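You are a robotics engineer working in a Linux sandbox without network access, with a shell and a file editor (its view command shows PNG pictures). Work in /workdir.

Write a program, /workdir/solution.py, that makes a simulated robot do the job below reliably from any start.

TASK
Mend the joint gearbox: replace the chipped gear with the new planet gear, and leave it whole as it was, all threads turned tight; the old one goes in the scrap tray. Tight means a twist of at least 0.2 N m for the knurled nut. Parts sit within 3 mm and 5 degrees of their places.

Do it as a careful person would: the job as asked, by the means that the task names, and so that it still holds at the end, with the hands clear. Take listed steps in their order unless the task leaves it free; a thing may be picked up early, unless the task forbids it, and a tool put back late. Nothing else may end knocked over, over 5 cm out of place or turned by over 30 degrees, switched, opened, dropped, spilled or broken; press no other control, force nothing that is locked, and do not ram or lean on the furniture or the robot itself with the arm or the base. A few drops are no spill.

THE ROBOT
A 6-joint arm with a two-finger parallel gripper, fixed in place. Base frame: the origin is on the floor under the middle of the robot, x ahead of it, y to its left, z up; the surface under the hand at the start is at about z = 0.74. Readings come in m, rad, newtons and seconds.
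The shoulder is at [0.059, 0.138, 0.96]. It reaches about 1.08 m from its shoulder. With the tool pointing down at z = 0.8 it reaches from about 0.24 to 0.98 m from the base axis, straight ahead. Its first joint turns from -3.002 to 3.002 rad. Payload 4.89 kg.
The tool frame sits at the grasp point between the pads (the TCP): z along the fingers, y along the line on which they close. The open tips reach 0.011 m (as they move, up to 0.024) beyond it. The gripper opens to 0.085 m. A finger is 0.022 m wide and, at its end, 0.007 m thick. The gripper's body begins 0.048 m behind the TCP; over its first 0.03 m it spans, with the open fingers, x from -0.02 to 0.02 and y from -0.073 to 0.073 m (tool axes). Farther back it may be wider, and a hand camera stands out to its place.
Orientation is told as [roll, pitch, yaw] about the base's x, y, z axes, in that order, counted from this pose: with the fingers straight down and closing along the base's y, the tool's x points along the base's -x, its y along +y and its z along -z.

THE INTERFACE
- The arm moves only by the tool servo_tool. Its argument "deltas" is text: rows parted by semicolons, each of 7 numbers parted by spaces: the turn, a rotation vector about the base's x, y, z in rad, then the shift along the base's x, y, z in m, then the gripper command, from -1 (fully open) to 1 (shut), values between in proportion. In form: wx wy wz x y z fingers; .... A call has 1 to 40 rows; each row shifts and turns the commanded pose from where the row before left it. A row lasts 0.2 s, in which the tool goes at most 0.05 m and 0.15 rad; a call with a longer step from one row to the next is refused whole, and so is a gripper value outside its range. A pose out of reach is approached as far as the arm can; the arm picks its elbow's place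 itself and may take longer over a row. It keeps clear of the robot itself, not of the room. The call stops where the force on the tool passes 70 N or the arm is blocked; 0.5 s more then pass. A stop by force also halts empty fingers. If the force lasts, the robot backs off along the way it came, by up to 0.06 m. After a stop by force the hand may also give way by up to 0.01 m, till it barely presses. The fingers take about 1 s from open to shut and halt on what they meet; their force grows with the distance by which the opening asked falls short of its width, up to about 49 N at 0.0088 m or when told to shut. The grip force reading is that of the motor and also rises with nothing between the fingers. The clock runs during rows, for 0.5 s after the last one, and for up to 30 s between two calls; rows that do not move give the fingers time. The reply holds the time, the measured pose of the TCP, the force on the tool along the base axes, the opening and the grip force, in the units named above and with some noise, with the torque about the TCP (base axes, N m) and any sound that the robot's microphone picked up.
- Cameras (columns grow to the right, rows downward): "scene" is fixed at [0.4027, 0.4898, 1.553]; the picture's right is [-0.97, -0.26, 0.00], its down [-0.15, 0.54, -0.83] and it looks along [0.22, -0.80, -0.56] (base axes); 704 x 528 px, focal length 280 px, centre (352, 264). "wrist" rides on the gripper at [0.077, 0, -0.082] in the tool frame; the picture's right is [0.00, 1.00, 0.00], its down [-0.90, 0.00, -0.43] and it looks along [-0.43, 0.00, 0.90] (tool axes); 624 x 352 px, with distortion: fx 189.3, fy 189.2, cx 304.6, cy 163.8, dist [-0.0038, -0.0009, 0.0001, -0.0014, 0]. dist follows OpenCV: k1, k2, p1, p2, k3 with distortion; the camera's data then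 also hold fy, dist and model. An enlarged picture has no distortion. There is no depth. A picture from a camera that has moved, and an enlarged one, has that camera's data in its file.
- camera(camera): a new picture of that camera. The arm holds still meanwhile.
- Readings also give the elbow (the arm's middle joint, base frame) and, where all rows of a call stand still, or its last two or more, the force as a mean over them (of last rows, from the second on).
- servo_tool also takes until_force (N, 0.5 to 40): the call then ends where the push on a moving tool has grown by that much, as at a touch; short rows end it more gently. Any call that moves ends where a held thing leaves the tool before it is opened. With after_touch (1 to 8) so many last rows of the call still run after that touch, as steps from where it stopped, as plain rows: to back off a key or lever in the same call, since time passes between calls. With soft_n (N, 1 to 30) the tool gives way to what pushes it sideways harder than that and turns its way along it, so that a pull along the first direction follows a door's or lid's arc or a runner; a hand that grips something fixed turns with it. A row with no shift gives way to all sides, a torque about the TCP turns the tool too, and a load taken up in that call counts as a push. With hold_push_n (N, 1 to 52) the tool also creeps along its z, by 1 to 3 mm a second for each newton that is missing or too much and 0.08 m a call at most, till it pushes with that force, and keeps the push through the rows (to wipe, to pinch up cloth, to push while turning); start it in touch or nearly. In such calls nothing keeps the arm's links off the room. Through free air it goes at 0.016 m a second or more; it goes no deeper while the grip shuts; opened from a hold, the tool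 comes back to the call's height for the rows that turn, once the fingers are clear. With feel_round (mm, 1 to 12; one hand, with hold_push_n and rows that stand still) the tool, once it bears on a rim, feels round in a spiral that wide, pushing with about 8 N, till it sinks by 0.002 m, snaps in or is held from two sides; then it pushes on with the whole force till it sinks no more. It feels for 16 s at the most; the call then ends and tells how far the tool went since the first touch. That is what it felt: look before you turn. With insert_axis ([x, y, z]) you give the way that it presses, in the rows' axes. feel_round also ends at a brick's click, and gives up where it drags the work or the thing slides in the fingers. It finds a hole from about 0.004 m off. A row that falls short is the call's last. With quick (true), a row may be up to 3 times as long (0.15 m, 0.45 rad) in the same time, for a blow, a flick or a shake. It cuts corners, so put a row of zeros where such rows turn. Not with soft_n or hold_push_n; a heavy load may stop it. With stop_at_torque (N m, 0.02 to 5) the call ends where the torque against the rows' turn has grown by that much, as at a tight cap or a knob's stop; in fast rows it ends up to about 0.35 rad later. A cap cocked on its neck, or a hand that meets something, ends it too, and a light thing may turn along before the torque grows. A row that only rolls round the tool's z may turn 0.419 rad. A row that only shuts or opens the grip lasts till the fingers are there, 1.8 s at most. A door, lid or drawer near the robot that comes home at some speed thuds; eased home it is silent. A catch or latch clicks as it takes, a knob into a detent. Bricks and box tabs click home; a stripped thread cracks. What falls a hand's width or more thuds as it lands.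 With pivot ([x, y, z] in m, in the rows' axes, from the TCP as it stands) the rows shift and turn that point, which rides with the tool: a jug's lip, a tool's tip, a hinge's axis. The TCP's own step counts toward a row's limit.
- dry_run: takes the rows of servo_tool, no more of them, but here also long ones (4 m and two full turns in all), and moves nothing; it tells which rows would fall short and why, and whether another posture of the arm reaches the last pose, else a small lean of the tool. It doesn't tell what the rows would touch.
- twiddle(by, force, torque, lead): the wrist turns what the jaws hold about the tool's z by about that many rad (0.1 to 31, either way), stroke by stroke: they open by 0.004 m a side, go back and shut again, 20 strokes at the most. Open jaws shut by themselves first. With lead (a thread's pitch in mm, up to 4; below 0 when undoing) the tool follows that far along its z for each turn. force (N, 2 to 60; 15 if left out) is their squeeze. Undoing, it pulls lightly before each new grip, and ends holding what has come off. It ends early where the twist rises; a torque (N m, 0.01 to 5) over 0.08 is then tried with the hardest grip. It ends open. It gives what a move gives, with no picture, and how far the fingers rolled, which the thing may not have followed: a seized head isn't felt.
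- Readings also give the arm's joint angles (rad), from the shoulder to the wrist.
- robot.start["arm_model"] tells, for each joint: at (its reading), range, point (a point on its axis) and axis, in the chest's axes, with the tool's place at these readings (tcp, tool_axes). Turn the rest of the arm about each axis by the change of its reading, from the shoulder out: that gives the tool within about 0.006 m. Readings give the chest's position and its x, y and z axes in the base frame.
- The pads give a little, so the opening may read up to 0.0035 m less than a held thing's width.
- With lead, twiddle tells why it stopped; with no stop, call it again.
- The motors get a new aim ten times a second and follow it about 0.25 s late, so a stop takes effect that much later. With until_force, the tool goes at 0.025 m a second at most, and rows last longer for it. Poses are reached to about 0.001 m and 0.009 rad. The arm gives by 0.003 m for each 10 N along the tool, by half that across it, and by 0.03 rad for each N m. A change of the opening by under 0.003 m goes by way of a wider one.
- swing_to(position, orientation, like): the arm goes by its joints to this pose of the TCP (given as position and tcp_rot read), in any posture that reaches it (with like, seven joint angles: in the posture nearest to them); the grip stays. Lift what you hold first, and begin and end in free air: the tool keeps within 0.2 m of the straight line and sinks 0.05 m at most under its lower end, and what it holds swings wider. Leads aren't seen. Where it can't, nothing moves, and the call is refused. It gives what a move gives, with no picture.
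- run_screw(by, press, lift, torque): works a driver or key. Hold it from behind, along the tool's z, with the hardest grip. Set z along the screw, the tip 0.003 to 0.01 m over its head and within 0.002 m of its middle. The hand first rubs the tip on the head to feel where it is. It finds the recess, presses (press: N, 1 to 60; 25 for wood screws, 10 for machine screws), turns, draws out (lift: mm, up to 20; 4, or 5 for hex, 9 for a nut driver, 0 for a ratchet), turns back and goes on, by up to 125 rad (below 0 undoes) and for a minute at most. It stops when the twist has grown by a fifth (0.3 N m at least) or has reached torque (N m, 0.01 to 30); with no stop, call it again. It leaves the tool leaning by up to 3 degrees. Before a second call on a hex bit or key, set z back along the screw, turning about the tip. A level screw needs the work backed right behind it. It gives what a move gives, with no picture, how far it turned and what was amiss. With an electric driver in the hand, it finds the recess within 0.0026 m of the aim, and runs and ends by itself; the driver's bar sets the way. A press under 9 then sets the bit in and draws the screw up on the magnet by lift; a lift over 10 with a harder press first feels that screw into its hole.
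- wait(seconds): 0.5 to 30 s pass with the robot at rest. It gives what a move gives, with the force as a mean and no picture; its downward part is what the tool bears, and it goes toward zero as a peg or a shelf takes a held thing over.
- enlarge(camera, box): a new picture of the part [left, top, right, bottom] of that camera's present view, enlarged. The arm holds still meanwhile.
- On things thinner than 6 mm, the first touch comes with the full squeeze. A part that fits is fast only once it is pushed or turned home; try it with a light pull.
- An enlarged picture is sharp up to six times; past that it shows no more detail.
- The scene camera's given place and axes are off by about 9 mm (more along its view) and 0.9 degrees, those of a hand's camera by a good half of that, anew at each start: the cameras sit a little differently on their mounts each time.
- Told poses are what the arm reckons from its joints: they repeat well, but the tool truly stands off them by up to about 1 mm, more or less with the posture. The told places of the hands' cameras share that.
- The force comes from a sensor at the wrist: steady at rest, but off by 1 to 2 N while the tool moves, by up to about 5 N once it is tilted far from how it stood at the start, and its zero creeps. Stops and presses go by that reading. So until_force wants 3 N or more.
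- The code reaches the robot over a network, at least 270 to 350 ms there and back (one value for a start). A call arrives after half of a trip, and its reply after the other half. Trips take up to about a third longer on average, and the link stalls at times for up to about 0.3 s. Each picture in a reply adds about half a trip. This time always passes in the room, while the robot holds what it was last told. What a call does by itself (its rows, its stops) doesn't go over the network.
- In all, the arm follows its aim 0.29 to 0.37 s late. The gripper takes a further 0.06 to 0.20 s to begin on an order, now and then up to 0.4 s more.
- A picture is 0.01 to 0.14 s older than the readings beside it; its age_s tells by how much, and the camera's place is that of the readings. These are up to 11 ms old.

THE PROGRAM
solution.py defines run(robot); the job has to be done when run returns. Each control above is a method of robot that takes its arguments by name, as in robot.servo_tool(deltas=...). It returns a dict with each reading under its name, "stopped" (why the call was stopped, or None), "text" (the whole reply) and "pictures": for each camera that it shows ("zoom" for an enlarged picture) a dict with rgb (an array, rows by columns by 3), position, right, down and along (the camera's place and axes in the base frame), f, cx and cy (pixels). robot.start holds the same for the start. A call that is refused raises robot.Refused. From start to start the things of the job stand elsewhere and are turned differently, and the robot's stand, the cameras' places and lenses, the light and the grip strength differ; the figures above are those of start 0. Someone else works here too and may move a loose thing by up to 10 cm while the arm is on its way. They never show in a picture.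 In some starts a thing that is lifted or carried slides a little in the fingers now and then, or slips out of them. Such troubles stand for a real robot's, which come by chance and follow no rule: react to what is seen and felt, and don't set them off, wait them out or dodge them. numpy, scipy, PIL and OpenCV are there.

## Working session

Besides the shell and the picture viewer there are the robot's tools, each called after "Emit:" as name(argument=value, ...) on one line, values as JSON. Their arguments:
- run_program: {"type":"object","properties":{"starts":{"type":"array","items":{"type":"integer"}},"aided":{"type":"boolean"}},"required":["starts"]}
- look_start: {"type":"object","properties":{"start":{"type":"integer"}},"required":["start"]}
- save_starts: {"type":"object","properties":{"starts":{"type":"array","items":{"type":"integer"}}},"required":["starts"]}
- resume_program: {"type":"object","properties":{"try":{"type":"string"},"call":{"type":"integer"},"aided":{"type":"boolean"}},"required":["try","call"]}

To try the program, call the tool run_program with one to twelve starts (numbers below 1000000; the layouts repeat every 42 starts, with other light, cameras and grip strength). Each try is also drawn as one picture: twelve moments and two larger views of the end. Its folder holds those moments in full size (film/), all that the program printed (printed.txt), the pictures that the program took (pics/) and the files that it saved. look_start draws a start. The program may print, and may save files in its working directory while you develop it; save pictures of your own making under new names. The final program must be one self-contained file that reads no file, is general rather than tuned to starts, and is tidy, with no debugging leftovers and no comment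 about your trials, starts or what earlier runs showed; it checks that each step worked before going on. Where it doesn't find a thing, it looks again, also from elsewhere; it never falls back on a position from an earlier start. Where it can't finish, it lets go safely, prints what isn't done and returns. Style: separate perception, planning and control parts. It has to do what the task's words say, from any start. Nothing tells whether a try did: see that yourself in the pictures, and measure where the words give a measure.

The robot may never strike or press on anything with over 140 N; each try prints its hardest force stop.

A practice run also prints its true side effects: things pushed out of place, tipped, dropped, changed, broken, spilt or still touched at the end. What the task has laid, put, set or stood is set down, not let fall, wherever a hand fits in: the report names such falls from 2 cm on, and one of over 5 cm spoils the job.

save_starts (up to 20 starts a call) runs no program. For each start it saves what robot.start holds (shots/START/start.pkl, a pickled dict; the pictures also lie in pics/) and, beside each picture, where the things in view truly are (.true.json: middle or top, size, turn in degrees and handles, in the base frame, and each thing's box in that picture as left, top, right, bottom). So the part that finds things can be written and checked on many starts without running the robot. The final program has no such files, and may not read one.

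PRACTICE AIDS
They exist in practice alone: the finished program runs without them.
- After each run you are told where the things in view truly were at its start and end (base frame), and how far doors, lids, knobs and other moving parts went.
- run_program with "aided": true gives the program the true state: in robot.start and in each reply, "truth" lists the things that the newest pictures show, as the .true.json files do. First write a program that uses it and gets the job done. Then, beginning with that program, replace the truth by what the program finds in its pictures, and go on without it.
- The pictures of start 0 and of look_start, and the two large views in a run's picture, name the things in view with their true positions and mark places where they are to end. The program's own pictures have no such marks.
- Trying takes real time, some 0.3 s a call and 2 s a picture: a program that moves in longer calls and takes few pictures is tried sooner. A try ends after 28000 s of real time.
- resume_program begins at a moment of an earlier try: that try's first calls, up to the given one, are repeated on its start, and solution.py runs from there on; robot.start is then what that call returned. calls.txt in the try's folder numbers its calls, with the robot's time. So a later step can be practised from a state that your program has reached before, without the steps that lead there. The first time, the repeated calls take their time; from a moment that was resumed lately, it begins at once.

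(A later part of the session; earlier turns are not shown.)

View /workdir/runs/032_start262/film.png

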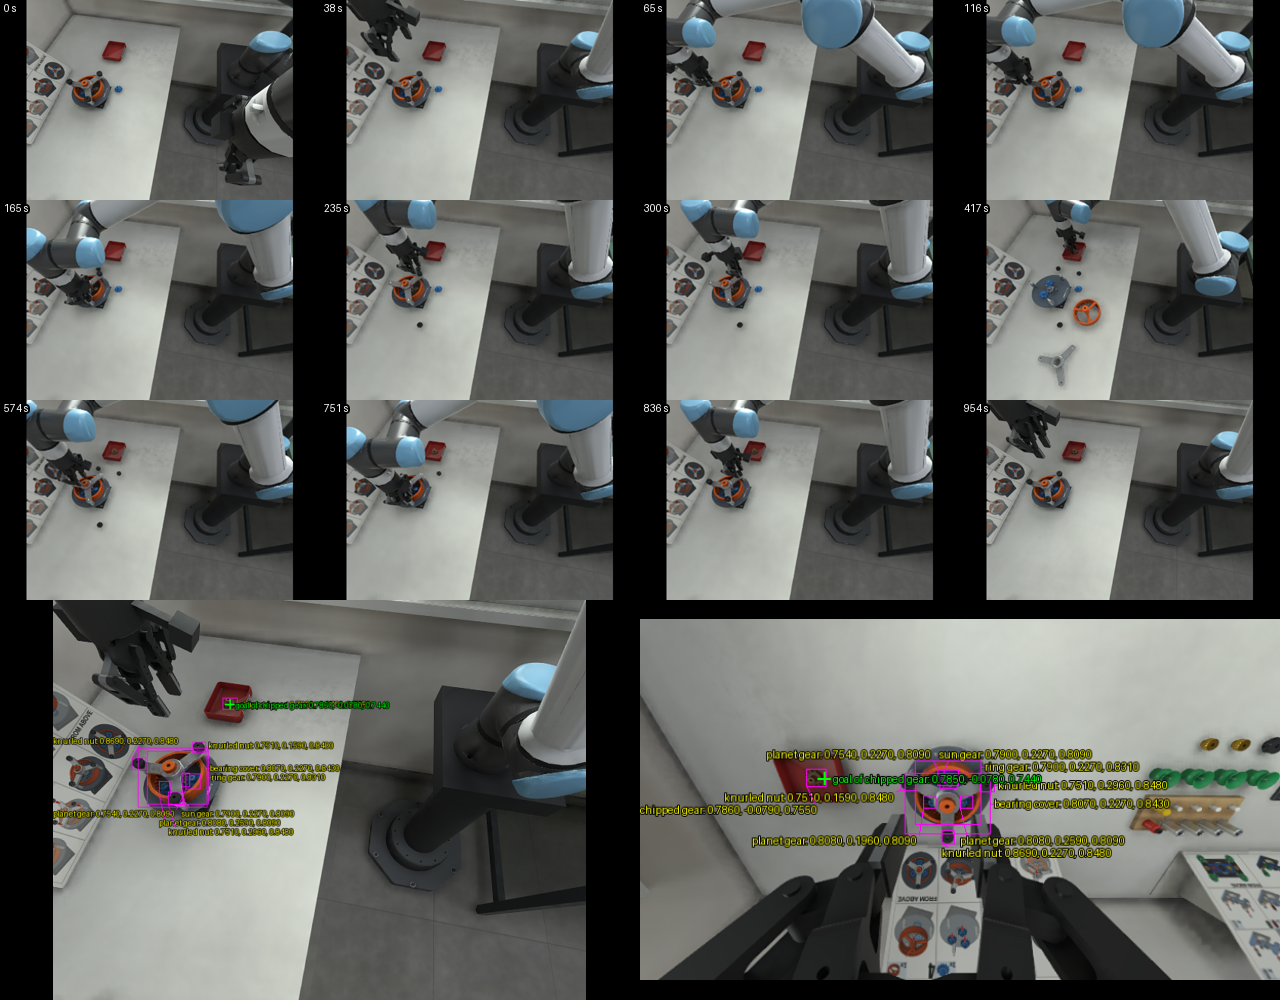

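View /workdir/runs/032_start101/film.png

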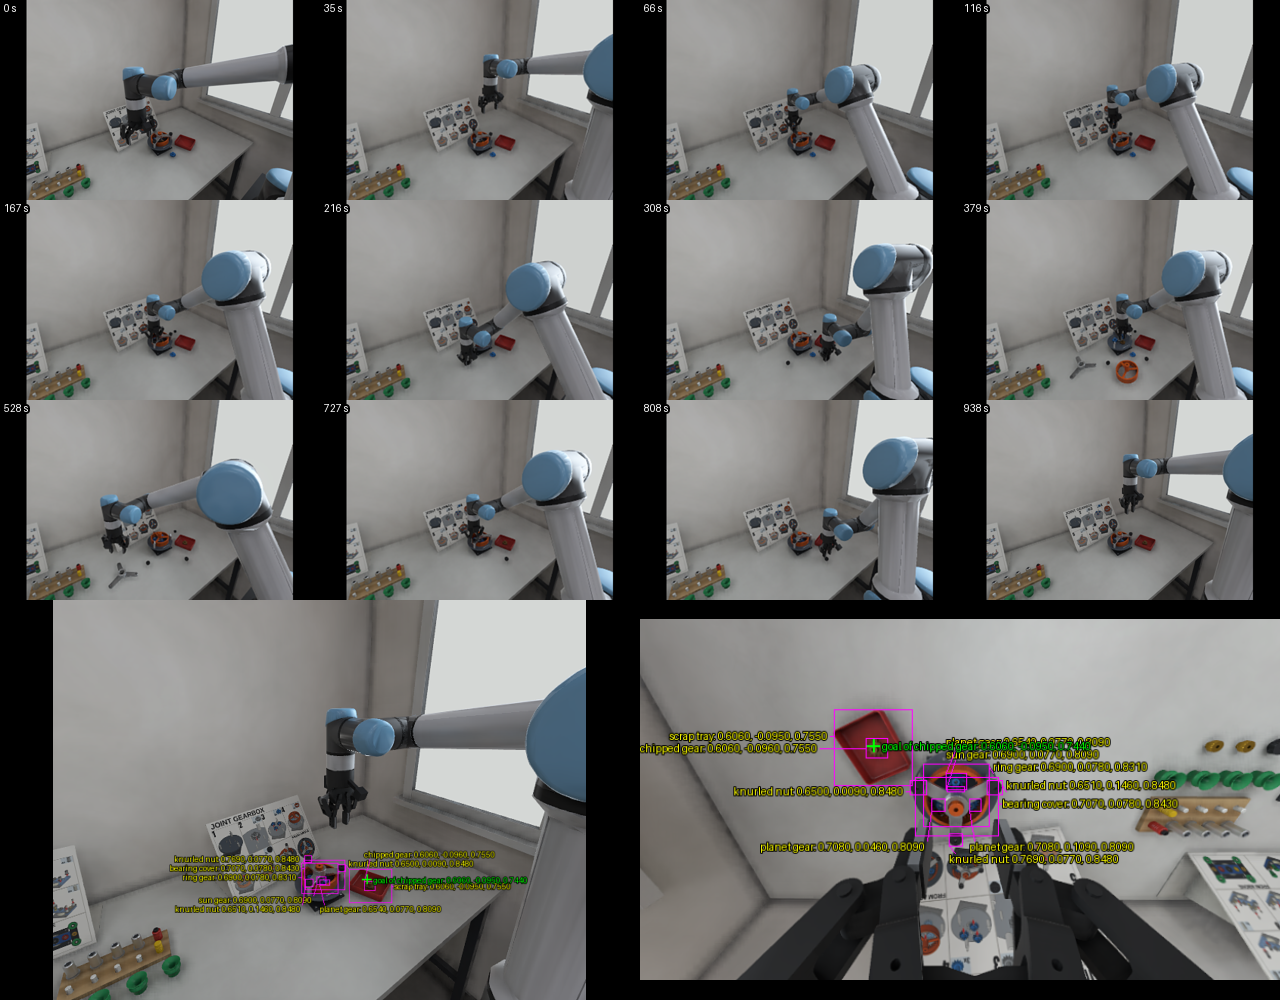

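```bash
cd /workdir && cmp solution.py runs/032_start262/solution.py && echo same; grep -n "print(" solution.py; grep -n "^import\|^from" solution.py; grep -c "open(" solution.py; cat runs/032_*/printed.txt | sort | uniq -c
```

```text
same
1187:                print(f'The {part.shape.name}: {mishap}.')
1623:        print('The gearbox is mended.')
1625:        print(f'Stopped: {failure}. Not done: ' + '; '.join(name for name, _ in steps) + '.')
1629:        print(f'The hand could not be taken clear: {failure}.')
6:from dataclasses import dataclass, field
7:from functools import lru_cache
8:from itertools import product
10:import cv2
11:import numpy as np
12:from scipy.ndimage import map_coordinates
13:from scipy.optimize import least_squares
14:from scipy.spatial.transform import Rotation
0
      1 The bearing cover: it slipped out of the fingers.
     12 The gearbox is mended.
      1 The planet gear: it sits badly in the fingers.
```

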